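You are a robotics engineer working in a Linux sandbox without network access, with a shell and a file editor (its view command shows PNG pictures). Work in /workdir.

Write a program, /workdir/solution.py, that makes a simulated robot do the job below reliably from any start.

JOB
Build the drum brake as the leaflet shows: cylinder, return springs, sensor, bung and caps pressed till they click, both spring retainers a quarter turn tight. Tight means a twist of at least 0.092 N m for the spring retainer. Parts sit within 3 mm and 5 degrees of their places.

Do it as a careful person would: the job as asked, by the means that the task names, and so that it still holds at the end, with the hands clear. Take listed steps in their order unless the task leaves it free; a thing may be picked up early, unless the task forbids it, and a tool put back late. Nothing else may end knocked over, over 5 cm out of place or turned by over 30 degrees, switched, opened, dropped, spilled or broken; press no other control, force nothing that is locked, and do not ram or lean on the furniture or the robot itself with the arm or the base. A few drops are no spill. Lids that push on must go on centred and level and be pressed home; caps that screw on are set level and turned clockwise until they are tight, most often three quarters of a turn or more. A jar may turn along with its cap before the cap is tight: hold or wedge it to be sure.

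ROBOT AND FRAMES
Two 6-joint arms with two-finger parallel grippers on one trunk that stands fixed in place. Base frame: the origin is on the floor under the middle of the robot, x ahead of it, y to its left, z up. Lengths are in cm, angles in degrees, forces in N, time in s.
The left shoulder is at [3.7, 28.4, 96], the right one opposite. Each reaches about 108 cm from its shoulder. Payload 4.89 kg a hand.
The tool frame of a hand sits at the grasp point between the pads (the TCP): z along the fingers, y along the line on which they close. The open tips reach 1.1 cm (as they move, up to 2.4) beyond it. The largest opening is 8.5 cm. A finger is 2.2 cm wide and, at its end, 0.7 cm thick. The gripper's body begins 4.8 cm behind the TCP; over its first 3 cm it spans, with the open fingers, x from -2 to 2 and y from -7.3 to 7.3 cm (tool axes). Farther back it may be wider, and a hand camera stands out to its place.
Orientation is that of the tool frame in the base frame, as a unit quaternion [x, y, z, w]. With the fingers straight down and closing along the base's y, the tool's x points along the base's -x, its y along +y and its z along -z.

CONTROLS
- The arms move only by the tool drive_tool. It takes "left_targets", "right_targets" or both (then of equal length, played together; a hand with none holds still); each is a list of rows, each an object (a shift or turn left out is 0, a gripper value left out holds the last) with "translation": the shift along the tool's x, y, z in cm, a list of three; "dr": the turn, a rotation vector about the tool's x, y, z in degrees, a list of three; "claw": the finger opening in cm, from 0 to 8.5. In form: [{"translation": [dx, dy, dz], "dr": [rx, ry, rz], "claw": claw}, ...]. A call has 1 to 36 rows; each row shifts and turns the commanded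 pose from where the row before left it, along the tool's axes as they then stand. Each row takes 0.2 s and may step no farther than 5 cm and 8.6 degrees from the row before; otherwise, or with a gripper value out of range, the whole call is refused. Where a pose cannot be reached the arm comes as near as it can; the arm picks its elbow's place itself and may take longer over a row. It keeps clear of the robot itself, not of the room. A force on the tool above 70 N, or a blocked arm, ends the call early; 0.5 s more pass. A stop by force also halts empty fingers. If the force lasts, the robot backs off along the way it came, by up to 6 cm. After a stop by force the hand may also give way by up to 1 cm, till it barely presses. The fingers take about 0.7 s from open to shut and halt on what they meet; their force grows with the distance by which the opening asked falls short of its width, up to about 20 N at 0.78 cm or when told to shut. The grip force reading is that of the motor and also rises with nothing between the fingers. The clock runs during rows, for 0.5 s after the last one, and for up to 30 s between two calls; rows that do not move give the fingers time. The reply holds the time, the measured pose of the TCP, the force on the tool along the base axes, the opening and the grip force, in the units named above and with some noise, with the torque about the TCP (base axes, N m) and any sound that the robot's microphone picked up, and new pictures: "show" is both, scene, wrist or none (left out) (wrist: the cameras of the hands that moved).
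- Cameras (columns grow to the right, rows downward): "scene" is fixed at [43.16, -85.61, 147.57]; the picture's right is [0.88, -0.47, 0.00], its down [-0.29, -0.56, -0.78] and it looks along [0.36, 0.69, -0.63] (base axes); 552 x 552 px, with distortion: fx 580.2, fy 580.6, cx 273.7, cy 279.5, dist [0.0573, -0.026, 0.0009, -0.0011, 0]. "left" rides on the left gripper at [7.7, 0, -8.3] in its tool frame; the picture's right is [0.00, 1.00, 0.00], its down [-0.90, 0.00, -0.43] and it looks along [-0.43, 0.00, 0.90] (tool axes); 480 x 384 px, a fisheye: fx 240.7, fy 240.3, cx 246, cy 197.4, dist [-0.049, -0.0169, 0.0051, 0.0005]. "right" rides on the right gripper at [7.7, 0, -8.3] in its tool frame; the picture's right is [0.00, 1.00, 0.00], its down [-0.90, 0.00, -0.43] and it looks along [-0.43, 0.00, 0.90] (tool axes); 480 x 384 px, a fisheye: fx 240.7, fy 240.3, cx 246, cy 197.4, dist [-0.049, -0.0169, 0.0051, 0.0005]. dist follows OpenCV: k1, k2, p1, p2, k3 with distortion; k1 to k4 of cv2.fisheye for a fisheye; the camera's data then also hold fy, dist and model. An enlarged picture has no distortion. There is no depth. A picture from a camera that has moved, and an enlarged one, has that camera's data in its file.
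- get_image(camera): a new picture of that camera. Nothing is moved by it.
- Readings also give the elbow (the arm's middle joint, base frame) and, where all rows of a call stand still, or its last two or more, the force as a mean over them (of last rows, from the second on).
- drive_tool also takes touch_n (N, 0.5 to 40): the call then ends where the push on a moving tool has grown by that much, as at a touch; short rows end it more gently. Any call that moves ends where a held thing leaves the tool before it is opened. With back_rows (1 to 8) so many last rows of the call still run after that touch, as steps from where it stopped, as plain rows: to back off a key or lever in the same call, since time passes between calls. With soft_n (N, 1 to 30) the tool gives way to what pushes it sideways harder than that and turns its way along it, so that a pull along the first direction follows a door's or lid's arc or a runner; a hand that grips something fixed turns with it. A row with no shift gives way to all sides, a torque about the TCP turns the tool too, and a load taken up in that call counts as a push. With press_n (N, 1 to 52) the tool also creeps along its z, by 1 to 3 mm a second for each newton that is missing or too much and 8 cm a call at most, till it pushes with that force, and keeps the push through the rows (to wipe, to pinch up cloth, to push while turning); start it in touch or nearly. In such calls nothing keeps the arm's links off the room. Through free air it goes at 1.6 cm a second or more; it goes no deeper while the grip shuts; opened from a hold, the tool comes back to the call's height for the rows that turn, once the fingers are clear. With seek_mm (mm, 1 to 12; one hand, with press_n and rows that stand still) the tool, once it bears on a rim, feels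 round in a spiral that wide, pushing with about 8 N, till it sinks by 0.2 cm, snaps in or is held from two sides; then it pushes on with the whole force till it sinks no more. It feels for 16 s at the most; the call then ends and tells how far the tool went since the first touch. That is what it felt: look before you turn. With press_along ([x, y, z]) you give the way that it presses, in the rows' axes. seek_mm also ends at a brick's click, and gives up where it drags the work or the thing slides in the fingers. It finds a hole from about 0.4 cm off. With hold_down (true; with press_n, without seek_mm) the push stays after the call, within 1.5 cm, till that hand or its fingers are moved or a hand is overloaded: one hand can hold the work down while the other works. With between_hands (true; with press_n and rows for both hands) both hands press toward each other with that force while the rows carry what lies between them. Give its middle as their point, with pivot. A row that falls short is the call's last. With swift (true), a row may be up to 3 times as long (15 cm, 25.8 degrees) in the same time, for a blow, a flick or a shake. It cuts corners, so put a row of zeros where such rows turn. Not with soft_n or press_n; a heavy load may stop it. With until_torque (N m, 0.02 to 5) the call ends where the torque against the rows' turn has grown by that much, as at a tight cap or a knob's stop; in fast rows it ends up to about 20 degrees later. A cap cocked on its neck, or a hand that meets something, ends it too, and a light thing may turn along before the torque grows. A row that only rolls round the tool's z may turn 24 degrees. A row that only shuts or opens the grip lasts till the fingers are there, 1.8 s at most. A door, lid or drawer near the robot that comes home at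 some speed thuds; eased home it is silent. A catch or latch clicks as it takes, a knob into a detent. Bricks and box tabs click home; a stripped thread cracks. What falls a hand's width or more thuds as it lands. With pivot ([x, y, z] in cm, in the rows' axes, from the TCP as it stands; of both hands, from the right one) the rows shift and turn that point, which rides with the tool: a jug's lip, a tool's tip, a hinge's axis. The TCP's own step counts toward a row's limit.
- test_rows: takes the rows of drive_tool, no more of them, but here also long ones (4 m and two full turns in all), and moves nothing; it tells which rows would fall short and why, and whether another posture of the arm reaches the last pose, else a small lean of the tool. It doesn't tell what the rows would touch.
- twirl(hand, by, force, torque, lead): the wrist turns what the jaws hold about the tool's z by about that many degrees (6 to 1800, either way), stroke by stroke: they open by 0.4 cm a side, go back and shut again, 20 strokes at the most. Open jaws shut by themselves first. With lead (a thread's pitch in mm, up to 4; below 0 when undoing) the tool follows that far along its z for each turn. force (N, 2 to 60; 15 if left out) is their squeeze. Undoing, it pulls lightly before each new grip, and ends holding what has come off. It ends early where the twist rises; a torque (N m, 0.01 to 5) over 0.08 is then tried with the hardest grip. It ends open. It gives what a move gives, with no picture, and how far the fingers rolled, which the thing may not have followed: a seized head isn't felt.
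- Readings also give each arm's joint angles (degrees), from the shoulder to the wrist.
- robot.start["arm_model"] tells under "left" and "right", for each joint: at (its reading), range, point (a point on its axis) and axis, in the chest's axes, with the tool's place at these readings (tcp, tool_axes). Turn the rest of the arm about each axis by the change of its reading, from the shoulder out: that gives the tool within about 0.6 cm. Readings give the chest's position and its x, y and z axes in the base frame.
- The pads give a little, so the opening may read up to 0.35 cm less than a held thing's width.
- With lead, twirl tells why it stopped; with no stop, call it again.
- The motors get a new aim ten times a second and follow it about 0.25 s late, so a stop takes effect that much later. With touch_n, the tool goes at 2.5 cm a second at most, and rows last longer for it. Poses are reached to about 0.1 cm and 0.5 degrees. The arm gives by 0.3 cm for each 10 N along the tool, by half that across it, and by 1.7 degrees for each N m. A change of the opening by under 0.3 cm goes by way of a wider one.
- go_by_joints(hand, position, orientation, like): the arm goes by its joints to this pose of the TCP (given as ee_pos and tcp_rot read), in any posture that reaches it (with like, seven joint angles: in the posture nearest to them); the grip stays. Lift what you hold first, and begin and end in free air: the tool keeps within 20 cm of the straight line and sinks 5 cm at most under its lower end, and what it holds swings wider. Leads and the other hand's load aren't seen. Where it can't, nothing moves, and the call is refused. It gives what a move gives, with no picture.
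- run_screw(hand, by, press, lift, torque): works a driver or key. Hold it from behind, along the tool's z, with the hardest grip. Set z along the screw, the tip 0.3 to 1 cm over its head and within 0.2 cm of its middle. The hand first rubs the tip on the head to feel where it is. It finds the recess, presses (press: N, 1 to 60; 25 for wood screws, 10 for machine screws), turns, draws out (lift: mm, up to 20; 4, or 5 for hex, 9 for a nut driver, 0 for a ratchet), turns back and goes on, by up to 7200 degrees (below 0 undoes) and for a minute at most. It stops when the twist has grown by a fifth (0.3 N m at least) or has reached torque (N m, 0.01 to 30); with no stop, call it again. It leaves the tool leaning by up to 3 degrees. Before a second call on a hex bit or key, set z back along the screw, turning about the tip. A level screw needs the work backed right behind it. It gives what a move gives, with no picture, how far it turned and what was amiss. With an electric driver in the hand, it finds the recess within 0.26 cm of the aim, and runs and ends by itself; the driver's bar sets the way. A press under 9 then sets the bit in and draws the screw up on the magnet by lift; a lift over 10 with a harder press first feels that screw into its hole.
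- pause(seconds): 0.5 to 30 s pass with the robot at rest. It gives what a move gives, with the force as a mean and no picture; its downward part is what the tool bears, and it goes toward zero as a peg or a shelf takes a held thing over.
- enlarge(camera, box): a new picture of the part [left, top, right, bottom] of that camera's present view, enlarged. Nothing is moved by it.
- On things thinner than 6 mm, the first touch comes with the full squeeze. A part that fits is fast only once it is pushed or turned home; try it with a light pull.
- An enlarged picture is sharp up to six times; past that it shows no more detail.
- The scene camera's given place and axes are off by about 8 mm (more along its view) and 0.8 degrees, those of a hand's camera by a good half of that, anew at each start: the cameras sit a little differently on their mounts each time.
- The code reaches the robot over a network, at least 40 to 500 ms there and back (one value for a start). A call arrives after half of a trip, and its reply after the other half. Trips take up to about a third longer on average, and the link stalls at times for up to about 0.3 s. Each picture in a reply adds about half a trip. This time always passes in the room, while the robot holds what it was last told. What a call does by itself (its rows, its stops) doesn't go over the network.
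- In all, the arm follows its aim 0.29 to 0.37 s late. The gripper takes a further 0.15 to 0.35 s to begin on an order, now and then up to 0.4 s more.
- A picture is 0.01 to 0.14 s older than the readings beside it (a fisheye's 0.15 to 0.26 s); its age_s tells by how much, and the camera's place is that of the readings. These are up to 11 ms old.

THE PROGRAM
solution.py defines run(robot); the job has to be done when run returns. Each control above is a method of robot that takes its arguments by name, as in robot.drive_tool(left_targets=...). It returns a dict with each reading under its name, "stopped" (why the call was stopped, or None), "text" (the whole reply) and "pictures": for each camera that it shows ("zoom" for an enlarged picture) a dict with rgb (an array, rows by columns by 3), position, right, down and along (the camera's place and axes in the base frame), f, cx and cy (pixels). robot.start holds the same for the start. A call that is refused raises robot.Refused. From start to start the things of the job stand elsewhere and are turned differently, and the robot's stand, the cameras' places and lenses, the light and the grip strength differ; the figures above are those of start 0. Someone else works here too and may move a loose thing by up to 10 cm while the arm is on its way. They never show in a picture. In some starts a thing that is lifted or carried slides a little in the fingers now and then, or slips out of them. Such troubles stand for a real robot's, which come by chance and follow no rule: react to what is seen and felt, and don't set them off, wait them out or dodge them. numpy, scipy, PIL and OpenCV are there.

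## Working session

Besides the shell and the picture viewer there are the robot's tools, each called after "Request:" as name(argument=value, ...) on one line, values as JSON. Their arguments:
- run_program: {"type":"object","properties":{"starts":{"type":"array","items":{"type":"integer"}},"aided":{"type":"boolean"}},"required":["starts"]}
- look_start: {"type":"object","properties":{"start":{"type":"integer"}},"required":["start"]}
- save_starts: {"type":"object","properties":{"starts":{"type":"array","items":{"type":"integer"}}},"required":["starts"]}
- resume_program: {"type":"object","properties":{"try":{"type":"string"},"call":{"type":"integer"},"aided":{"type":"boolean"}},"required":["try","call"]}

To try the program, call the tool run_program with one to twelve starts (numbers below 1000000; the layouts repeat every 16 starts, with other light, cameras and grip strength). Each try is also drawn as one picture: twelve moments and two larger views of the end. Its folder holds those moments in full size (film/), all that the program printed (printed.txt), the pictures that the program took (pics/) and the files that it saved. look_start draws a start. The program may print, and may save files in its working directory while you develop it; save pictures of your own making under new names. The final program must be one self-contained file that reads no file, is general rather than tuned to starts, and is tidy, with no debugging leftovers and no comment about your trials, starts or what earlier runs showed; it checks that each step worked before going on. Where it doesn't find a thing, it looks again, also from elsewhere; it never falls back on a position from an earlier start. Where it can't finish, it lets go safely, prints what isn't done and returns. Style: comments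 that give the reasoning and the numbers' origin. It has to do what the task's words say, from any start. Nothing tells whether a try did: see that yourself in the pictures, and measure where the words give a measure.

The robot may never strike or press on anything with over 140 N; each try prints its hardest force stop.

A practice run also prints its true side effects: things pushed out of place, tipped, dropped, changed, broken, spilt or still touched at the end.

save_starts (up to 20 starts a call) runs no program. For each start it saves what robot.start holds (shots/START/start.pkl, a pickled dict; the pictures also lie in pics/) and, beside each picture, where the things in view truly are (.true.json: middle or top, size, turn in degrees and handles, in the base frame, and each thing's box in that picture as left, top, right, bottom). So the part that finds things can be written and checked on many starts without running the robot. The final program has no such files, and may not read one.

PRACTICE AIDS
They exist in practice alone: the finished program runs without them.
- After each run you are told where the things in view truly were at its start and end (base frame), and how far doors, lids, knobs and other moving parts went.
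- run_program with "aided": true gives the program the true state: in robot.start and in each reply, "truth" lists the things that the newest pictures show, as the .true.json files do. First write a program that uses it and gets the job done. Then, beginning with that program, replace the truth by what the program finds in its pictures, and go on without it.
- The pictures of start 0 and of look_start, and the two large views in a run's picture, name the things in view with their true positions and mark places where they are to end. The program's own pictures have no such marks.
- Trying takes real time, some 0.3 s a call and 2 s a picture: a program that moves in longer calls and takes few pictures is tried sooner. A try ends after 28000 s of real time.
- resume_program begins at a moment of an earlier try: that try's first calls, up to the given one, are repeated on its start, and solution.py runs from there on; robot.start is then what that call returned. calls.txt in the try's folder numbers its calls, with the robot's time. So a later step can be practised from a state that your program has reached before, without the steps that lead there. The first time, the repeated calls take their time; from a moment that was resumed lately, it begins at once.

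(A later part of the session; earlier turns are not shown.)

```bash
cd /workdir; cat src/e_arm.py
```

```text
# ---------------------------------------------------------------------------- the arms

class Relief:
    """The height of everything on the bench over a millimetre grid."""

    LOW, SHAPE = np.array([30, -90]), (1100, 1800)

    def __init__(self, heights):
        self.maps = {0: heights}  # by the margin that is kept round things; in hundredths of a cm

    @classmethod
    def level(cls, height):
        return cls(np.full(cls.SHAPE, round(100 * height), np.int16))

    def cells(self, points):
        return tuple(np.clip((points[..., i] - self.LOW[i]) * 10, 0, self.SHAPE[i] - 1).astype(int) for i in (0, 1))

    def plus(self, things):
        heights = self.maps[0].copy()
        for body, pose in things:
            points = pose(body.shell)
            np.maximum.at(heights, self.cells(points), (100 * points[:, 2]).astype(np.int16))
        return Relief(heights)

    def height(self, points, margin=0.1):
        cells = round(10 * margin)
        if cells not in self.maps:
            square = int(0.42 * cells)  # squares and crosses add up to an octagon
            grown = cv2.dilate(self.maps[0], np.ones((2 * square + 1,) * 2, np.uint8))
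            cross = cv2.getStructuringElement(cv2.MORPH_CROSS, (3, 3))
            self.maps[cells] = cv2.dilate(grown, cross, iterations=cells - square)
        return self.maps[cells][self.cells(points)] / 100

    def gap(self, points, margin):
        """How far the points could sink before one comes down within the margin of something."""
        return (points[..., 2] - self.height(points, margin)).min(-1)

    def gaps(self, poses, points, margin):
        """The same for each of a long stack of poses."""
        return np.concatenate([[]] + [self.gap(some(points), margin) for some in poses.batches()])


class Hollows(Relief):
    """A relief and, on it, things by their true shapes, so that there is room under them. It is much slower."""

    def __init__(self, relief, things):
        super().__init__(relief.maps[0])
        self.things = things

    def gap(self, points, margin):
        nearest = np.min([body.distance(at.inv(points)).min(-1) for body, at in self.things], 0)
        return np.minimum(super().gap(points, margin), nearest - margin / 2 - 0.05)


DOWN = turn(Y, 180)
WIDE_OPEN = 8.5
REACH = 80.6  # upper arm and forearm make 81.7; a stretched arm is unsteady
ROLL = 168    # the last joint turns 175 degrees either way
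TILT = 75     # a hand that leans more sideways brings two wrist joints into line
PARKED = 56   # how far to its side a hand waits; the other arm stays 24 cm short of that


class Ears:
    """What the microphone tells of the catches: they snap as they take, and pop as they let go."""

    def __init__(self):
        self.holding = 0      # how many catches hold
        self.clicked = False  # whether that of the part in work does
        self.popped = None    # where the hand was when one last let go

    def listen(self, reply, place):
        for sound in re.findall('snap|pop', reply.get('heard') or ''):
            self.clicked = sound == 'snap'
            self.holding += 1 if self.clicked else -1
            if not self.clicked:
                self.popped = place


class Arm:
    """One arm with its gripper and camera. Link lengths are those of robot.start['arm_model']."""

    def __init__(self, robot, name, ears):
        self.robot, self.name, self.ears = robot, name, ears
        self.side = 1 if name == 'left' else -1
        self.base = np.array([6, 42 * self.side, 96])
        self.home = Pose([58, PARKED * self.side, 104], DOWN)
        self.other = self.cast = None
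        self.part = self.hold = self.width = None  # what the hand holds, its pose in the tool's frame, its width there
        self.read(robot.start)
        self.lens = robot.start['pictures'][name]
        self.mount = self.pose.inv @ Pose(self.lens['position'], frame(self.lens['down'], self.lens['along']))

    def read(self, reply):
        position, rotation, self.force, self.torque, self.opening = (
            np.array(reply[f'{self.name}_{key}'])
            for key in ('ee_pos', 'tcp_rot', 'wrist_force', 'torque', 'gripper_width'))
        self.pose = Pose(position, Rotation.from_quat(rotation).as_matrix())

    def call(self, control, **arguments):
        """Use one of the robot's controls, and listen meanwhile."""
        try:
            reply = control(**arguments)
        except self.robot.Refused as refusal:
            raise Trouble(f'a call was refused: {refusal}') from refusal
        self.ears.listen(reply, self.pose.p)
        return reply

    @property
    def hand(self):
        return hand_at(round(float(self.opening), 1))

    def wrist(self, p, z):
        """Where the wrist is, the way of the link that leads to it, and the end of the forearm."""
        wrist = p - 24.2 * z
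        out = wrist - self.base
        across = bearing(heading(out) + self.side * np.degrees(np.arcsin(13.4 / np.maximum(norm(out[..., :2]), 14))) + 90)
        link = unit(np.cross(z, across))
        return wrist, link, wrist - 10 * link + 13.4 * self.side * across

    def posture(self, tool):
        """How far the arm stretches and the last joint rolls to bring the tool there."""
        _, link, end = self.wrist(tool.p, tool.z)
        return norm(end - self.base), np.degrees(np.arctan2(dot(tool.R[..., 1], link), -dot(tool.R[..., 0], link)))

    def reaches(self, tool):
        stretch, roll = self.posture(tool)
        return (stretch < REACH) & (stretch > 28) & (abs(roll) < ROLL) & (angle(tool.z, -Z) < TILT)

    def within_reach(self, tool):
        """The pose, drawn back toward the shoulder if the arm would have to stretch."""
        while self.posture(tool)[0] > REACH - 1:
            tool = tool.shifted(-unit((tool.p - self.base) * (1, 1, 0)))
        return tool

    def rolled(self, p, z, roll):
        """The tool's pose with the last joint at this angle."""
        link = self.wrist(p, z)[1]
        roll = np.radians(roll)[..., None]
        return Pose(p, frame(np.sin(roll) * link - np.cos(roll) * np.cross(z, link), z))

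    def joints(self, tool):
        """The middles of the three wrist joints; their housings stay within 7 cm of them."""
        wrist, link, end = self.wrist(tool.p, tool.z)
        return np.stack([wrist, wrist - 10 * link, end], -2)

    def strain(self, tool, relief):
        """A cost for working near the arm's limits; infinite beyond them, or with the wrist too close to something."""
        (stretch, roll), joints = self.posture(tool), self.joints(tool)
        across = np.maximum((-self.side * joints[..., 1]).max(-1), -self.side * tool.p[..., 1])
        possible = self.reaches(tool) & self.reaches(tool.shifted(4 * Z)) & (relief.gap(joints, 7) > 8) & (across < PARKED - 24)
        cost = 0.2 * np.maximum(stretch - 78, 0) + 0.5 * (roll / ROLL) ** 4 + 0.04 * np.maximum(across - 10, 0)
        return np.where(possible, cost, np.inf)

    def room(self, tool, other_tool=None):
        """The distance left to the other arm, both taken as chains of balls."""
        middles = [(0, 0, 0), (0, 0, -7), (8, 0, -10), (0, 0, -16)]
        radii = np.array([4, 7.5, 3.5, 5.5, 7, 7, 7])
        mine, its = (np.concatenate([pose(middles), arm.joints(pose)], -2)
                     for arm, pose in ((self, tool), (self.other, other_tool or self.other.pose)))
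        return (norm(mine[..., None, :] - its) - radii[:, None] - radii).min((-1, -2))

    def headroom(self, tool, relief):
        """How far the hand and its load could sink, with a wide berth round everything."""
        points = [self.hand.corners, hand_at(WIDE_OPEN).corners, self.hand.rest]
        if self.part:
            points.append(self.hold(thinned(self.part.body.skin, 300)))
        return np.minimum(relief.gap(tool(np.vstack(points)), 2), relief.gap(self.joints(tool), 7) - 7)

    def drive(self, poses, claw=None, rest=0, **options):
        """Go through these poses, a row each, and stand still for some more."""
        steps = [a.inv @ b for a, b in zip([self.pose, *poses], poses)]
        rows = [{'translation': s.p.tolist(), 'dr': rotvec(s.R).tolist()} for s in steps] + [{} for _ in range(rest)]
        if claw is not None:
            rows[0]['claw'] = float(claw)
        for calls_left in range(-(-len(rows) // 36), 0, -1):
            count = len(rows) // calls_left
            reply = self.call(self.robot.drive_tool, **{f'{self.name}_targets': rows[:count]}, **options)
            rows = rows[count:]
            self.read(reply)
            self.other.read(reply)
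            for arm in (self, self.other):
                if arm.part:
                    arm.part.pose = arm.pose @ arm.hold
                    if arm.opening < 0.15:
                        raise Trouble('it slipped out of the fingers')
            if reply['stopped']:
                break
        return reply

    def move(self, *goals, pace=4.8, **options):
        """Go straight from goal to goal, by at most pace cm a row."""
        poses = []
        for a, b in zip([self.pose, *goals], goals):
            length, degrees = a.gap(b)
            count = int(max(length / pace, degrees / 8.4)) + 1
            poses += [a.toward(b, (i + 1) / count) for i in range(count)]
        return self.drive(poses, **options)

    def pushing(self, way, force):
        """The options that make a call keep up this push."""
        return {'press_n': force, 'press_along': (way @ self.pose.R).tolist()}

    def press(self, way, force, rows=3, **options):
        return self.drive([], rest=rows, **self.pushing(way, force), **options)

    def take(self, part, width):
        """Shut the jaws on a part; the pads give, so the opening may read 0.35 cm less than its width."""
        self.drive([], claw=0, rest=2)
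        self.part, self.hold, self.width = part, self.pose.inv @ part.pose, width
        if not max(width - 0.45, 0.15) < self.opening < width + 0.4:
            raise Trouble(f'the jaws shut to {self.opening:.1f} cm instead of {width:.1f}')

    def let_go(self, opening):
        self.part = None
        self.drive([], claw=min(opening, WIDE_OPEN), rest=2)

    def settle(self, goal, within=0.06, free=np.zeros(3)):
        """Correct until the tool is there, except along the free way. The joints move in steps of about 1 mm."""
        for attempt in range(8):
            off = goal.p - self.pose.p
            if norm(off - free * (off @ free)) < within + 0.005 * attempt and self.pose.gap(goal)[1] < 0.5:
                return
            self.move(goal)

    def route(self, goal, relief):
        """Poses that lead to the goal, no higher than needed and without passing the last joint's stop."""
        first, last = self.posture(self.pose)[1], self.posture(goal)[1]
        swivel = np.hypot(last - first, angle(self.pose.z, goal.z)) + 0.7 * norm(goal.p - self.pose.p)
        share = np.linspace(0, 1, int(max(norm(goal.p - self.pose.p) / 3.5, swivel / 7.8)) + 2)[:, None]
        path = self.rolled(self.pose.p + share * (goal.p - self.pose.p),
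                           unit(self.pose.z + share * (goal.z - self.pose.z)), first + share[:, 0] * (last - first))
        if self.part:  # a load is carried low, so that it does not fall far if it slips
            path.p[:, 2] = min(self.pose.p[2], goal.p[2])
        needed = ndimage.maximum_filter1d(path.p[:, 2] - self.headroom(path, relief) + 1.5, 3)
        heights = np.maximum(path.p[:, 2], needed)
        path.p[:, 2] = np.minimum(np.maximum.accumulate(heights), np.maximum.accumulate(heights[::-1])[::-1])
        for _ in range(2):  # up there the arm reaches less far
            beyond = np.maximum(self.posture(path)[0] - REACH, 0)
            path.p -= beyond[:, None] * unit((path.p - self.base) * (1, 1, 0))
        return path

    def hindered(self, goal, relief, other_tool=None):
        """Whether the other arm is in the way to the goal."""
        here, between, there = (self.room(tool, other_tool).min() for tool in (self.pose, self.route(goal, relief), goal))
        return between < min(4, here - 0.5, there - 0.5) or there < 1

    def travel(self, goal, relief, **options):
        if self.hindered(goal, relief):
            if self.other.part:
                raise Trouble("the arms are in each other's way")
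            self.other.park(relief)
        reply = self.move(*self.route(goal, relief), goal, pace=2 if self.part else 4.8, **options)
        if reply['stopped'] or self.pose.gap(goal)[0] > 1.5: log(reply['text'], goal.p, goal.R, self.other.pose.R)  # DEBUG
        if reply['stopped'] or self.pose.gap(goal)[0] > 1.5:
            raise Trouble(f'the {self.name} arm did not arrive: {reply["stopped"] or "it fell short"}')

    def park(self, relief):
        if self.pose.gap(self.home)[0] > 2:
            self.move(*self.route(self.home, relief), self.home)

    def look(self, points):
        """An enlarged picture that just takes in these points; 80 px is the least box that adds detail."""
        eye = self.pose @ self.mount
        pixels = View(self.lens, eye).project(points)
        size = np.array(self.lens['rgb'].shape[1::-1])
        half = np.clip(np.ptp(pixels, axis=0).max(), 80, 330) / 2
        middle = np.clip((pixels.min(0) + pixels.max(0)) / 2, half, size - half)
        reply = self.call(self.robot.enlarge, camera=self.name, box=np.r_[middle - half, middle + half].tolist())
        view = View(reply['pictures']['zoom'], eye)
        view.tool, view.cast = self.pose, self.cast
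        view.screens = [(arm.hand.body, arm.pose) for arm in (self, self.other)]
        return view

    def aimed(self, target, distance, sight, spin, off):
        """Tool poses whose camera sees the target along this line, so many degrees toward the fingers."""
        inward = frame(bearing(spin), sight) @ turn(Y, off)
        return Pose(target - distance * sight - inward @ self.mount.p, inward)


def sight_line(azimuth, elevation):
    dip = np.radians(elevation)[..., None]
    return np.cos(dip) * bearing(azimuth) - np.sin(dip) * Z


def ball(middle, radius):
    return middle + radius * unit(lattice(*[(-1, 0, 1)] * 3))
```

```bash
cd /workdir; cat src/i_plans.py; grep -n "SLACK =" src/*.py; grep -n "class Missing\|class Trouble\|def first" -A4 src/*.py
```

```text
# ---------------------------------------------------------------------------- choosing grasps

SLACK = 0.5   # the least by which the jaws open wider than the part
AWAY = 12     # from so far back a hand goes straight along its fingers to get close to the other
CHANGE = 5.0  # the cost of setting a part down or handing it over; a hand that leans by 35 degrees costs 1


def leaning(tools):
    """The cost of a leaning hand; it may not lean so far that one finger has to get under the part."""
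    tilt = angle(tools.z, -Z)
    return np.where((tilt < 62) & (abs(tools.R[..., 2, 1]) < 0.6), (tilt / 35) ** 2, np.inf)


def effort(tools, widths, relief, care):
    """What it costs to have the opened hand at each of these poses; infinite where it does not fit.

    care is the cost of each millimetre by which the fingers come closer than two to something.
    """
    lean = leaning(tools)
    cost = np.full(len(lean), np.inf)
    for width in np.unique(widths):
        hand = hand_at(round(width + SLACK, 1))
        fit = np.flatnonzero((widths == width) & np.isfinite(lean))
        for points, around, under in ((hand.corners, 0, 0), (hand.rest, 0.9, 0.5), (hand.fingers, 0, 0)):
            fit = fit[relief.gaps(tools[fit], points, around) > under]
        cost[fit] = lean[fit]
        for around, under, more in ((0.5, 0.1, 0.7), (0.2, 0.1, care), (0.1, 0.05, care)):
            fit = fit[relief.gaps(tools[fit], hand.fingers, around) < under]
            cost[fit] += more
    return cost


def grasps_on(kind, grip):
    """Tool poses that put the pads on a grip's line, and their costs: a long bite near the balance holds best."""
    length, along, tip = norm(grip.b - grip.a), unit(grip.b - grip.a), tip_reach(grip.width)
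    if length > 2.5:
        choices = np.linspace(0, 1, int(length / 0.8) | 1)[1:-1], [0], (0.25, 0.38, 0.6, 1.0)
    else:
        choices = [0.5], np.linspace(-1.12, 1.12, 9) if kind not in SHOES else [0], (-0.2, 0.05, 0.25, 0.4, 0.6, 0.95)
    pitches = [90] if kind.round and grip.closing[2] else range(0, 360, 15)  # about its axis, all are the same
    share, aside, depth, pitch = lattice(*choices, np.radians(pitches)).T[..., None]
    if length > 2.5:  # on a thin bar, only the corner of a leaning pad can reach past the middle
        corner = (0.4 - PAD_HALF * abs(np.cos(pitch))) / np.maximum(abs(np.sin(pitch)), 0.1)
        depth = np.where(depth < 0.3, np.minimum(depth, corner), depth)
    R = frame(grip.closing, np.cos(pitch) * along + np.sin(pitch) * np.cross(grip.closing, along))
    middle = grip.a + share * length * along
    tools = Pose(middle - aside * R[..., 0] - (tip - depth) * R[..., 2], R)
    line = tools.inv(stations(grip.a, grip.b, 0.05))
    inside = np.minimum(PAD_HALF - abs(line[..., 0]), tip - line[..., 2])
    cover, bite = 0.05 * (inside > 0.05).sum(1), inside.max(1)
    good = np.flatnonzero((cover > min(0.4 * length, 0.6)) & (bite > 0.22) & ((length <= 2.5) | (abs(tools.z @ along) < 0.75)))
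    skin = kind.body.skin
    wider = skin[abs((skin - grip.a) @ grip.closing) > grip.width / 2 + 0.05]
    points = tools[good].inv(np.vstack([thinned(skin, 40), thinned(wider, 500)]))
    hands = [hand_at(round(grip.width + more, 1)).whole for more in (0.3, SLACK + 0.3)]
    good = good[np.all([hand.distance(points, 0.1).min(1) > 0.06 for hand in hands], 0)]
    lever = norm(np.cross(middle[good] - kind.balance, grip.closing)) + abs(aside[good, 0])
    return tools[good], grip.cost + 0.8 / np.minimum(cover[good], 2) + 0.4 / np.minimum(bite[good], 0.8) + 0.35 * lever


def all_ways(kind, pose, tools):
    """These grasps on a part at this pose, for every turn of it that looks the same."""
    return stacked([pose @ same @ tools for same in kind.turns])


def tip_height(tools, opening):
    x, y, z = abs(tools.R[..., 2, :]).T
    return tools.p[..., 2] - PAD_HALF * x - (opening / 2 + 0.7) * y - tip_reach(opening) * z


class Grasps:
    """Ways to hold a kind of part: tool poses in its frame, with their widths and costs.

    taking and leaving are the costs, by rest, turn and grasp, of taking the part from the bare
    bench and of leaving it there. It may be let go a few mm up, where a finger is in the way.
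    """

    def __init__(self, kind, tools, widths, costs):
        self.tools, self.widths, self.costs = stacked(tools), np.hstack(widths), np.hstack(costs)
        self.taking, self.leaving = np.zeros((2, len(kind.rests), len(kind.turns), len(self.costs)), np.float32)
        for (i, rest), (j, same) in itertools.product(enumerate(kind.rests), enumerate(kind.turns)):
            poses = kind.lying(rest) @ same @ self.tools
            fall = np.maximum(0.1 - tip_height(poses, self.widths + SLACK), 0)
            lean = np.where(poses(CAMERA_CORNERS)[..., 2].min(1) > 0.6, leaning(poses), np.inf)
            self.taking[i, j] = np.where(fall == 0, lean, np.inf)
            self.leaving[i, j] = np.where(fall < 0.8, lean + 3 * fall, np.inf)


@functools.lru_cache(maxsize=1)
def all_grasps(kind):
    flips = [Pose()] if kind.round else [Pose(), Pose(R=turn(Z, 180))]
    return Grasps(kind, *zip(*[(tools @ flip, np.full(len(costs), grip.width), costs)
                               for grip in kind.grips for tools, costs in [grasps_on(kind, grip)] for flip in flips]))


def side_by_side(givers, takers):
    """Which pairs of grasps on one part are likely to leave each other room, at the fingertips and at the palms."""
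    tips, palms = (cdist(givers.advanced(length).p, takers.advanced(length).p) for length in (2.4, -6))
    return (abs(givers.z @ takers.z.T + 0.3) < 0.5) & (tips > 3.2) & (palms > 12.6)


class Plan:
    """What it costs to bring a part from any grasp to its seat, with changes of grasp on the way if need be."""

    def __init__(self, kind, seat, arms, bench):
        self.kind, self.seat, self.arms, self.bench = kind, seat, arms, bench
        self.grasps = grasps = all_grasps(kind)
        seating, taking, leaving = self.seating(grasps)[1].min(1), grasps.taking.min(1), grasps.leaving.min(1)
        self.value = grasps.costs + seating  # by arm and grasp
        for _ in range(3):
            self.onward = CHANGE + (taking + self.value.min(0)).min(1)  # by rest
            by_bench = (leaving + self.onward[:, None]).min(0)
            by_hand = [self.handing(value) for value in self.value[::-1]]
            self.value = grasps.costs + np.minimum(np.minimum(seating, by_bench), by_hand)

    def handing(self, value):
        """For each grasp, the cost of going on by the other hand, whose grasps have this value."""
        tools = self.grasps.tools
        takers = cheapest(value)[0]
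        takers = takers[np.unique(np.c_[3 * tools.z, tools.advanced(2).p / 1.5][takers].round(), axis=0, return_index=True)[1]]
        cost = np.full(len(value), np.inf)
        for some in np.array_split(takers, 1 + len(takers) // 30):
            cost = np.minimum(cost, np.where(side_by_side(tools, tools[some]), value[some], np.inf).min(1, initial=np.inf))
        return CHANGE + cost

    def efforts(self, tools, widths, care=CHANGE, space=None):
        """By arm and pose."""
        cost = effort(tools, np.resize(widths, len(tools.p)), space or self.bench.relief, care)
        fit = np.isfinite(cost)
        costs = np.tile(cost, (2, 1))
        for arm, own in zip(self.arms, costs):
            own[fit] += arm.strain(tools[fit], self.bench.relief)
        return costs

    def seating(self, grasps, care=CHANGE):
        """The tool's poses at the seat, and their costs by arm, turn and grasp."""
        goals = all_ways(self.kind, self.seat, grasps.tools)
        costs = 1.5 * self.efforts(goals, grasps.widths, care).reshape(2, len(self.kind.turns), -1)
        if self.kind is RETAINER:  # the last joint does the twisting
            costs[..., (angle(grasps.tools.z, -Z) > 8) | (norm(grasps.tools.p[:, :2]) > 0.5)] = np.inf
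        if self.kind is PISTON:  # wrist and camera keep to their side, as the other hand steadies the cylinder
            crowding = self.seat.inv(goals([(-5.5, 0, -8.3), (10, 0, -8.3)]))[..., 2].min(1) < -1.5 + care / 5
            costs[:, crowding.reshape(costs.shape[1:])] = costs[int(self.seat.z @ Y > 0)] = np.inf
        return goals, costs

    def pick_ups(self, pose):
        """(arm, tool pose, width, the part's pose once gripped) for a part that lies so, the best first.

        Where there is no plain way, the part is taken askew, and the jaws turn it as they shut; or the fingers reach in under something.
        """
        square, widths = all_ways(self.kind, pose, self.grasps.tools), self.grasps.widths
        for space, askew in itertools.product((self.bench.relief, self.bench.hollows()), (0, 20, -20, 40, -40, 55, -55)):
            tools = Pose(square.advanced(2).p, turn(Z, askew) @ square.R).advanced(-2)
            costs = self.efforts(tools, widths, space=space) + np.tile(self.value, len(self.kind.turns))
            for arm, i in itertools.islice(zip(*cheapest(costs)), 400):
                gripped = tools[i] @ square[i].inv @ pose
                if not askew or space.gap(gripped(self.kind.body.skin), 0.2) > -0.25:
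                    yield self.arms[arm], tools[i], widths[i % len(widths)], gripped

    def pushes(self):
        """(arm, tool pose) with the shut fingertips on top of the seated part, the best first."""
        azimuth, elevation, spin = lattice(range(0, 360, 30), (89, 75, 62), range(0, 360, 30)).T
        axes = frame(bearing(spin), sight_line(azimuth, elevation))
        tools = Pose(self.seat(self.kind.body.high * Z) - tip_reach(0) * axes[..., 2], axes)
        return ((self.arms[arm], tools[i]) for arm, i in zip(*cheapest(self.efforts(tools.shifted(0.6 * Z), 0))))

    def next_step(self, arm, width):
        """What is best done with the part as this arm holds it now, and where."""
        held, own = Grasps(self.kind, [arm.hold.inv], [width], [0]), self.arms.index(arm)
        goals, seating = self.seating(held, care=0.4)
        seating = seating[own, :, 0]
        leaving = held.leaving[..., 0] + self.onward[:, None]
        handing = CHANGE + np.where(side_by_side(held.tools, self.grasps.tools)[0], self.value[1 - own], np.inf)
        steps = [(seating.min(), 'seat', [goals[seating.argmin()]]), (handing.min(), 'hand over', self.meetings(arm, handing))]
        steps += [(costs.min(), 'set down', self.spots(arm, width, rest, self.kind.turns[costs.argmin()]))
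                  for rest, costs in enumerate(leaving)]
        steps.sort(key=operator.itemgetter(0))
        return first(((step, where) for cost, step, places in steps if cost < np.inf for where in places),
                     'it lies badly in the fingers')

    def spots(self, arm, width, rest, same):
        """Tool poses that leave the part at a free place on the bench, from where it can be taken in a better way."""
        bench, grasps, lying = self.bench, self.grasps, self.kind.lying(self.kind.rests[rest])
        tool = lying @ same @ arm.hold.inv
        tool = tool.shifted(max(0.16 - tip_height(tool, width + SLACK), 0) * Z)
        costs = self.value[:, None] + grasps.taking[rest]
        taker, again, grasp = np.unravel_index(costs.argmin(), costs.shape)
        x, y, z, yaw = lattice(np.arange(-56, 57, 2), np.arange(BENCH_FRONT + 5, 14, 2), [BENCH], np.arange(0, 360, 30)).T
        places = Pose(bench.brake(np.c_[x, y, z]), frame(bearing(yaw), Z))
        footprint = lying(thinned(self.kind.body.skin, 60))
        free = np.flatnonzero(bench.relief.gaps(places, footprint, 1.5) > -0.1)
        places, y = places[free], y[free]
        edge = (places(footprint)[..., 0] - bench.brake.p[0] - BENCH_FRONT).min(1)
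        costs = (self.efforts(places @ tool, width)[self.arms.index(arm)]
                 + self.efforts(places @ (lying @ self.kind.turns[again] @ grasps.tools[grasp]), grasps.widths[grasp])[taker]
                 + norm(places.p - bench.brake.p) / 30 + (bench.relief.gaps(places, footprint, 3.5) < -0.1)
                 + np.where(edge > 2, 8 / np.maximum(edge, 2), np.inf))
        yield from (places[i] @ tool for i in cheapest(costs)[0])

    def meetings(self, giver, costs):
        """(giver's pose, taker's grasp, width) for a hand-over, with both hands leaning alike toward each other."""
        taker, held, skyline = giver.other, giver.hold.inv, self.bench.skyline
        for i in cheapest(costs)[0][:300]:
            grasp, width = self.grasps.tools[i], self.grasps.widths[i]
            hand, relative = hand_at(round(width + 1.6, 1)), giver.hold @ grasp
            points = np.vstack([relative.advanced(-back)(np.vstack([hand.fingers, hand.rest])) for back in (0, 2)])
            if giver.hand.whole.distance(points).min() < 0.3:
                continue
            x, y, z, yaw, lean = lattice(range(-20, 21, 10), (-10, -4), (12, 16, 20), range(-40, 41, 20), (-20, 0, 20)).T
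            across = bearing(yaw + 90 * giver.side)
            axes = frame(across, np.tan(np.radians(lean))[:, None] * np.cross(across, Z) - Z)
            givers = Pose(self.bench.brake(np.c_[x, y, z]), axes @ frame(grasp.z - held.z, grasp.z + held.z).T @ held.R)
            takers = givers @ relative
            ease = giver.strain(givers, skyline) + taker.strain(takers, skyline) + z / 8 + abs(lean) / 20 + abs(x) / 100
            for j in cheapest(np.where(taker.reaches(takers.advanced(-AWAY)), ease, np.inf))[0][:100]:
                if (min(giver.headroom(givers[j], skyline), taker.headroom(takers[j], skyline)) > 1.5
                        and giver.room(givers[j]) > 5 and taker.room(takers[j].advanced(-AWAY), givers[j]) > 2
                        and not giver.hindered(givers[j], skyline)
                        and not taker.hindered(takers[j].advanced(-AWAY), skyline, givers[j])):
                    yield givers[j], grasp, width
src/i_plans.py:5:SLACK = 0.5   # the least by which the jaws open wider than the part
src/a_base.py:23:class Trouble(Exception):
src/a_base.py-24-    """A step did not work out; the message says what was seen or felt."""
src/a_base.py-25-
src/a_base.py-26-
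src/a_base.py:27:class Missing(Exception):
src/a_base.py-28-    """A part is nowhere to be seen, from wherever one looks."""
src/a_base.py-29-
src/a_base.py-30-
src/a_base.py:31:def first(choices, otherwise):
src/a_base.py-32-    for choice in choices:
src/a_base.py-33-        return choice
src/a_base.py-34-    raise Trouble(otherwise)
src/a_base.py-35-
```

```bash
cd /workdir; cat src/j_eyes.py; cat dev/hook.py; cat sm
```

```text
# ---------------------------------------------------------------------------- looking

SIGHTS = sight_line(*lattice(range(0, 360, 20), (25, 38, 50, 62, 75)).T)
SWEEP_SPAN = 14.5, 13


class Eyes:
    """Finds the parts with the hands' cameras: a sweep over the bench gives leads, close looks settle them."""

    def __init__(self, arms):
        self.arms = arms
        brake = locate_plate(arms)
        views, middles = self.sweep(brake, 0, Relief.level(brake.p[2] + 6))
        for arm, own in zip(arms, np.split(np.array(views), 2)):
            arm.cast = np.median([chroma(view.rgb[::9, ::9]) for view in own], (0, 1, 2))
            for view in own:
                view.cast = arm.cast
        beyond = [Chart(view, at, 24) for view, at in zip(views, middles) if norm(at - brake(25 * Y)) < 35]
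        leaflet = find_leaflet(beyond, brake)
        if leaflet is None:
            raise Trouble("the leaflet's stand, which the hands have to keep clear of, was not found")
        self.bench = Bench(brake, leaflet)
        self.swept = views, middles

    def sweep(self, brake, slant, relief):
        """Views that cover the bench with a good overlap, and their middles."""
        views, middles = [], []
        for arm in self.arms:
            arm.other.park(relief)
            for ahead, aside in ((-9, 13), (19, 13), (19, 32), (19, 51), (-9, 51), (-9, 32)):
                middles.append(brake((-aside * arm.side, ahead, BENCH + 1.3)))
                views.append(overview(arm, middles[-1], slant, relief))
        return views, middles

    def viewpoints(self, part, radius, earlier):
        """(arm, tool pose) with a free view of the part from another side than before, the best first."""
        middle, bench = part.middle, self.bench
        rays = part.pose(thinned(part.body.skin, 40))[:, None] - SIGHTS[:, None, None] * np.arange(0.5, 25, 0.5)[:, None]
        poor = (6 * (bench.relief.gap(rays, 0) < -0.1).mean(1) + abs(angle(SIGHTS, -Z) - 36) / 15
                + 3 * part.kind.bar * abs(SIGHTS @ part.pose.R[:, 0]))
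        for view in earlier:
            poor += np.maximum(60 - angle(SIGHTS, middle - view.eye.p), 0) / 8
        sight, spin = lattice(range(len(SIGHTS)), range(0, 360, 30)).T
        choices, costs = [], []
        for arm, distance, off in itertools.product(self.arms, max(17, 2.3 * radius) * np.array([1, 1.3, 1.7]), (-10, 5, 21)):
            if abs(off - 5) + np.degrees(np.arcsin(radius / distance)) < 27:  # else the fingers are in the picture
                tools = arm.aimed(middle, distance, SIGHTS[sight], spin, off)
                way = (norm(tools.p - arm.pose.p) / 30 + angle(tools.z, arm.pose.z) / 80 + (angle(tools.z, -Z) / 55) ** 4
                       + abs(arm.posture(tools)[1] - arm.posture(arm.pose)[1]) / 120)
                choices.append((arm, tools))
                costs.append(poor[sight] + distance / 7 + way + arm.strain(tools, bench.skyline))
        for i, j in zip(*cheapest(np.array(costs))):
            arm, tools = choices[i]
            if arm.headroom(tools[j], bench.skyline) > 1.5:
                yield arm, tools[j]

    def views_of(self, part, around):
        """Two views of where this part is thought to be, and of so many cm around it."""
        views, radius = [], part.body.radius + around
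        while len(views) < 2:
            arm, tool = first(self.viewpoints(part, radius, views), 'there is no place from which to see it')
            if norm((arm.other.pose.p - part.middle)[:2]) < radius + 18:
                arm.other.park(self.bench.skyline)
            arm.travel(tool, self.bench.skyline, rest=2)
            views.append(arm.look(outline(part.body, part.pose, around)))
        return views

    def follow(self, lead):
        """The part that a close look shows at a lead, if any. The small round ones are easily taken for each other."""
        bench, views = self.bench, self.views_of(lead, 1.8)
        kinds = [kind for kind in KINDS if kind is lead.kind or kind.round and lead.kind.round]
        rivals = bench.identify(kinds, views, [lead.middle] * 2, (1.5, 1.5), tries=6)
        rivals.append(bench.judged(lead.kind, lead.pose, views))
        top = max(part.score for part in rivals)
        best = {part.kind: part for part in sorted(rivals, key=SCORE) if part.kind is lead.kind or part.score > top - 0.15}
        part = max((bench.polished(part, views) for part in best.values()), key=SCORE)
        if sum(norm(part.middle - place) < 1 for place in bench.missed) > 2:  # perhaps it only looks like the part
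            part.score = min(part.score, SURE - 0.03)
        return part

    def searches(self, kind, last):
        """Lists of leads: where it was last, round about there, and from ever new sweeps over the whole bench."""
        bench = self.bench
        if last:
            last.pose = last.pose.shifted(-max(bench.relief.gap(last.pose(last.body.skin), 0) - 0.2, 0) * Z)
            yield [last]
            arm = min(self.arms, key=lambda one: norm(one.base - last.middle))
            arm.other.park(bench.skyline)
            # it may have fallen on the bench, on the plate or on the parts there
            middles = [np.r_[last.middle[:2], bench.level + height] for height in (1.3, 4, 6.5)]
            views = [overview(arm, middles[0], slant, bench.skyline) for slant in (7 * Y, -7 * Y)]
            yield bench.identify([kind], views * 3, np.repeat(middles, 2, 0), (13, 13))
        else:
            yield bench.identify([kind], *self.swept, SWEEP_SPAN)
        for slant in (-10 * X, 9 * Y, -9 * Y, -16 * X):
            self.swept = self.sweep(bench.brake, slant, bench.skyline)
            yield bench.identify([kind], *self.swept, SWEEP_SPAN, tries=30)

    def find(self, kind, last=None):
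        """Find a loose part of this kind that is not yet known; last is where it was lost sight of."""
        bench, tried, seen = self.bench, [], []
        for searched, leads in enumerate(self.searches(kind, last), -bool(last)):
            for lead in sorted(leads, key=SCORE, reverse=True):
                if (lead is last or lead.score > 0.25) and not (
                        any(norm(lead.middle - other.middle) < 1.2 for other in tried)
                        or any(part.covers(lead.body, lead.pose, lead.middle + 40 * Z) for part in bench.parts)):
                    part = self.follow(lead)
                    tried += [lead] * (lead is not last)
                    seen += [part] * (part.kind is kind)
                    if part.score > SURE:
                        bench.update(add=part)
                        if part.kind is kind:
                            return part
            # The longer nothing better turns up, the likelier it is that a doubtful find was right.
            part = max(seen, key=SCORE, default=None)
            if part and part.score > SURE - 0.04 * searched:
                bench.update(add=part)
                return part
        raise Missing(f'no {kind.name} was found')

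    def take_stock(self):
        """Find all parts, the large ones first, so that the hands can keep clear of them."""
        for kind in sorted(KINDS, key=lambda one: -one.body.radius):
            with contextlib.suppress(Trouble, Missing):  # a hidden part is looked for again when its turn comes
                while len(self.bench.loose(kind)) < len(kind.seats):
                    self.find(kind)


def overview(arm, middle, slant, relief):
    """A view of 35 cm of the bench from 41 cm up; the hand leans a little, to reach farther."""
    lean = turn(Y, -15) @ frame(-arm.side * X, -Z) @ turn(Y, 8)
    up = 41 * Z + slant
    lean = swing(Z, up) @ lean
    arm.travel(arm.within_reach(Pose(middle + up - lean @ arm.mount.p, lean)), relief, claw=WIDE_OPEN, rest=2)
    return arm.look(middle + lattice((-17.5, 17.5), (-17.5, 17.5), [0]))


def outline(body, pose, around):
    """Points that span a body and so many cm around it."""
    return ball(pose(thinned(body.skin, 200))[:, None], around).reshape(-1, 3)
import glob,os,pickle,time,builtins,sys,traceback,json
for _f in sorted(glob.glob('/workdir/src/*.py')): exec(compile(open(_f).read(),_f,'exec'))
cv2.setNumThreads(1)
np.set_printoptions(precision=2,suppress=True,linewidth=190,legacy='1.25')
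def print(*a):
    with open('log.txt','a') as f: builtins.print(*[round(float(x),2) if isinstance(x,(float,np.floating)) else x for x in a],file=f)
import re as _re
START=int(_re.search(r'start(\d+)',os.getcwd())[1])
LIMIT=globals().get('LIMIT',5000);TAG=['v'];_N=[0];_look=Arm.look
def _l(self,points):
    v=_look(self,points);v.name=f'{_N[0]:03d}_{TAG[0]}_{sys._getframe(1).f_code.co_name}_{self.name}';_N[0]+=1
    pickle.dump(dict(rgb=v.rgb,f=v.f[0],cx=v.c[0],cy=v.c[1],cast=v.cast,eye=(v.eye.p,v.eye.R),tool=(self.pose.p,self.pose.R),hands=[(float(a.opening),a.pose.p,a.pose.R) for a in (self,self.other)]),open(v.name+'.pkl','wb'))
    return v
Arm.look=_l
class Counted:
    def __init__(s,r): s.r=r;s.n=0;s.start=r.start;s.Refused=r.Refused;s.last=r.start
    def __getattr__(s,k):
        def f(**a):
            out=getattr(s.r,k)(**a);s.n+=1
            if 'time_s' in out: s.last=out
            if out.get('truth'): s.truth=out['truth']
            h=out.get('heard','');st=out.get('stopped')
            if h or st and 'as was asked' not in st: print('  ##',s.n,out.get('time_s'),h,str(st)[:110],out.get('left_gripper_width'),out.get('right_gripper_width'))
            if out.get('time_s',0)>LIMIT: raise Stop
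            return out
        return f
def P2(p): return (p.p,p.R)
def plain(p): return (KINDS.index(p.kind),p.pose.p,p.pose.R,p.score,p.seated)
def unplain(t):
    p=Part(KINDS[t[0]],Pose(t[1],t[2]),t[3]);p.seated=t[4];return p
def state(eyes): return dict(mounts=[P2(a.mount) for a in eyes.arms],casts=[a.cast for a in eyes.arms],brake=P2(eyes.bench.brake),leaflet=P2(eyes.bench.leaflet),parts=[plain(p) for p in eyes.bench.parts])
TN={'brake piston':'piston','silver brake shoe':'silver shoe','blue brake shoe':'blue shoe','adjuster strut':'strut','yellow hold-down spring':'hold-down spring','handbrake lever':'lever','adjuster pawl':'pawl','white pivot cap':'pivot cap'}
def truth(s): return json.load(open(glob.glob(f'/workdir/shots/{s%16}/pics/*scene*.true.json')[0]))['things']
#!/bin/bash
cd /workdir; for d in runs/$1*; do echo "--- $d"; awk '/^== /{h=$0} !/^  (pre|insp|step|slid|check|follow|twist|steady)|^   |^== [^E]|## [0-9]* [0-9.]* snap (None|.*force on the tool ch)/{ if(h!="" && $0!~/END/){print h;h=""} print}' $d/log.txt | sed 's/stopped in row//; s/; the commanded pose.*//; s/array//g; s/  */ /g' | cut -c1-${2:-200} | tail -n +2; done
```

```bash
cd /workdir; cat src/c_toparts.py
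```

```text
# ---------------------------------------------------------------------------- the parts

class Grip:
    """Two opposite faces of a part, width apart across the closing way, that the pads meet along the line from a to b."""

    def __init__(self, a, b, closing, width, cost=0.0):
        self.a, self.b, self.closing = np.array(a, float), np.array(b, float), unit(closing)
        self.width, self.cost = width, cost


class Kind:
    """A kind of part. It goes into a seat against its own z, and is guided over the last depth cm.

    ups are the directions, in its own frame, that can point up when it lies on a level.
    """

    def __init__(self, name, body, seats, depth, grips, ups, flip=None, tint=None, clicks=False):
        self.name, self.body, self.seats, self.depth, self.grips = name, body, seats, depth, grips
        self.rests, self.tint, self.clicks = [swing(up, Z) for up in ups], tint, clicks
        self.round = len(body.solids) == 1
        self.bar = body.high[0] > 5 * body.high[1]
        # the turns that leave the part looking the same
        spins = [Pose(R=turn(Z, a)) for a in range(0, 360, 15 if self.round else 360)]
        self.turns = spins + ([] if flip is None else [s @ Pose().turned(turn(flip, 180), body.centre) for s in spins])

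    def balance(self):
        middle = self.body.core.mean(0)
        return middle * Z if self.round else middle

    def lying(self, rest):
        """The pose of the part on the level z = 0, with its middle over the origin."""
        return Pose(-np.r_[(rest @ self.body.centre)[:2], (self.body.skin @ rest[2]).min()], rest)

    def oddness(self, pose):
        """What is taken off a score where the part would not lie the usual way up. Round bars lie anyhow."""
        tilt = angle(np.array([same.R for same in self.turns]) @ self.rests[0][2], pose.R[2]).min()
        return 0.0 if self.bar else np.interp(tilt, (8, 25), (0, 0.1))

    def like(self, pose, other):
        """Of the poses that look like this one, the nearest to the other."""
        best = min((pose @ t for t in self.turns), key=lambda same: same.gap(other)[1])
        return Pose(best.p, swing(other.z, best.z) @ other.R) if self.round else best

    def offset(self, pose, other):
        """How far a part's middle is from where the other pose has it, and by how much it is turned."""
        return norm(pose(self.body.centre) - other(self.body.centre)), self.like(pose, other).gap(other)[1]

    def alike(self, pose, other, length, degrees):
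        return norm(pose(self.body.centre) - other(self.body.centre)) < length and self.offset(pose, other)[1] < degrees


def turned_kind(name, profile, seats, depth, bands, ups, **more):
    """A round part. It is gripped across one of its bands or, where there is no room for that, from end to end."""
    body = Body([Turned(profile)])
    grips = [Grip((0, 0, low), (0, 0, high), Y, 2 * radius, *cost) for low, high, radius, *cost in bands]
    grips.append(Grip(body.centre - 0.2 * X, body.centre + 0.2 * X, Z, body.high[2] - body.low[2], cost=4))
    return Kind(name, body, seats, depth, grips, ups, **more)


def round_grips(first, last, radius, height=0.0):
    """Grips from all sides of a round bar along x."""
    return [Grip((first, 0, height), (last, 0, height), turn(X, roll) @ Y, 2 * radius) for roll in range(0, 180, 15)]


def flat_grips(a, b, width):
    """Grips on a strip of the pawl or the lever: by its edges, the same for one that lies on its back, by its faces."""
    a, b = np.array([(*a, 1.03), (*b, 1.03)])
    across = np.cross(Z, b - a)
    return [Grip(a, b, across, width), Grip(a - 0.24 * Z, b - 0.24 * Z, across, width, cost=4), Grip(a, b, Z, 0.32)]


def boss_grips(*places):
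    """Grips from all sides of the bosses of a pawl or a lever that lies on its back."""
    return [Grip((*at, 0.05), (*at, 0.85), way, 1.6, cost=1) for at in places for way in bearing(np.arange(0, 180, 45))]


def shoe_grips(side):
    """From the web's inner edge across to the lining; or, where that edge is covered, on the rim alone."""
    grips = []
    for degrees in range(-58, 47, 4):
        out = bearing(degrees) * (side, 1, 1)
        grips += [Grip(9.05 * out + 1.2 * Z, 9.05 * out + 2.4 * Z, out, 4.7),
                  Grip(11.05 * out + 2.3 * Z, 11.05 * out + 3.5 * Z, out, 0.7, cost=3)]
    return grips


def both_sides(place, height):
    return [Pose((*mirrored(place, side), height)) for side in (-1, 1)]


def rolls(*degrees):
    return [turn(X, roll) @ Z for roll in degrees]


def shoe_kind(name, side, tint):
    return Kind(name, shoe_body(side), [Pose(PADS * Z)], 3.3, shoe_grips(side), [Z, -Z], tint=tint)


def spring_kind(tint, coil, hole):
    return Kind(f'{tint} return spring', spring_body(coil, hole[0]), [Pose((0, hole[1], WEB + 0.55))], 0.82,
                round_grips(-coil, coil, 0.52), rolls(80, 40, 130, 180), flip=Z, tint=tint, clicks=True)


CYLINDER = Kind('wheel cylinder', cylinder_body(), [Pose((*SLOT, -0.7))], 0.7,
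                round_grips(-2.6, 2.6, 1.35, 2.9) + [Grip((0, -1.2, 2.9), (0, 1.2, 2.9), X, 5.2, cost=1)],
                [Z, (0, 0.99, 0.16), X], flip=Z, clicks=True)
PISTON = turned_kind('piston', PISTON_PROFILE, [Pose((2.5 * s, SLOT[1], 2.18), turn(Y, 90 * s)) for s in (-1, 1)], 2.0,
                     [(0.11, 1.15, 1.3)], [(0.98, 0, 0.18), Z, -Z], tint='black')
BUNG = turned_kind('bung', BUNG_PROFILE, [Pose((*BUNG_HOLE, -0.69))], 0.69, [(1.1, 2.2, 0.65), (0.1, 0.69, 0.65, 2)],
                   [Z, (0.96, 0, -0.27), (0.85, 0, 0.52), -Z], clicks=True)
SENSOR = turned_kind('sensor', SENSOR_PROFILE, [Pose((*BOSS, 1.15 - 1.42))], 1.42, [(1.45, 3.05, 0.79)],
                     [Z, X, -Z], tint='orange', clicks=True)
SHOES = shoe_kind('blue shoe', 1, 'blue'), shoe_kind('silver shoe', -1, None)
STRUT = Kind('strut', strut_body(), [Pose((0, STRUT_PIN[1], WEB + 0.15))], 1.58, round_grips(-3.3, 5.4, 0.49),
             [up - 0.05 * X for up in rolls(0, 45, -45, 90)], flip=X, tint='yellow')
RED_SPRING, GREEN_SPRING = spring_kind('red', 4.8, RED_HOLE), spring_kind('green', 3.47, GREEN_HOLE)
HOLD_DOWN = turned_kind('hold-down spring', HOLD_DOWN_PROFILE, both_sides(HOLD_PIN, WEB), 2.93, [(0, 2.2, 0.72)],
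                        [Z, X], flip=X, tint='yellow')
RETAINER = turned_kind('spring retainer', RETAINER_PROFILE, both_sides(HOLD_PIN, WEB + 2.25), 0.68, [(0, 0.9, 0.97)],
                       [Z, X, -Z])
PAWL = Kind('pawl', pawl_body(), [Pose(WEB * Z)], 1.91,
            flat_grips((-7.2, 3.0), (-8.4, 4.8), 1.55) + flat_grips((-5.32, 1.46), (-3.55, 1.5), 0.83) + boss_grips((-8.4, 4.8)),
            [(-0.09, 0.16, 0.98), (-0.62, -0.79, 0), (0.82, 0.57, 0), -Z], tint='yellow')
LEVER = Kind('lever', lever_body(), [Pose(WEB * Z)], 1.91,
             flat_grips(CABLE_POST, (6.83, 1.1), 1.42) + flat_grips((6.83, 1.1), PIVOT_PIN, 1.42) + boss_grips(CABLE_POST, PIVOT_PIN),
             [Z, (0.86, -0.44, -0.26), (-0.87, 0.44, 0.22), -Z])
CAP = turned_kind('pivot cap', CAP_PROFILE, both_sides(PIVOT_PIN, WEB + 1.28)[::-1], 0.64, [(0, 0.91, 0.745)],
                  [Z, X, -Z], clicks=True)

# In the leaflet's order.
KINDS = [CYLINDER, PISTON, BUNG, SENSOR, *SHOES, STRUT, RED_SPRING, GREEN_SPRING, HOLD_DOWN, RETAINER, PAWL, LEVER, CAP]
```

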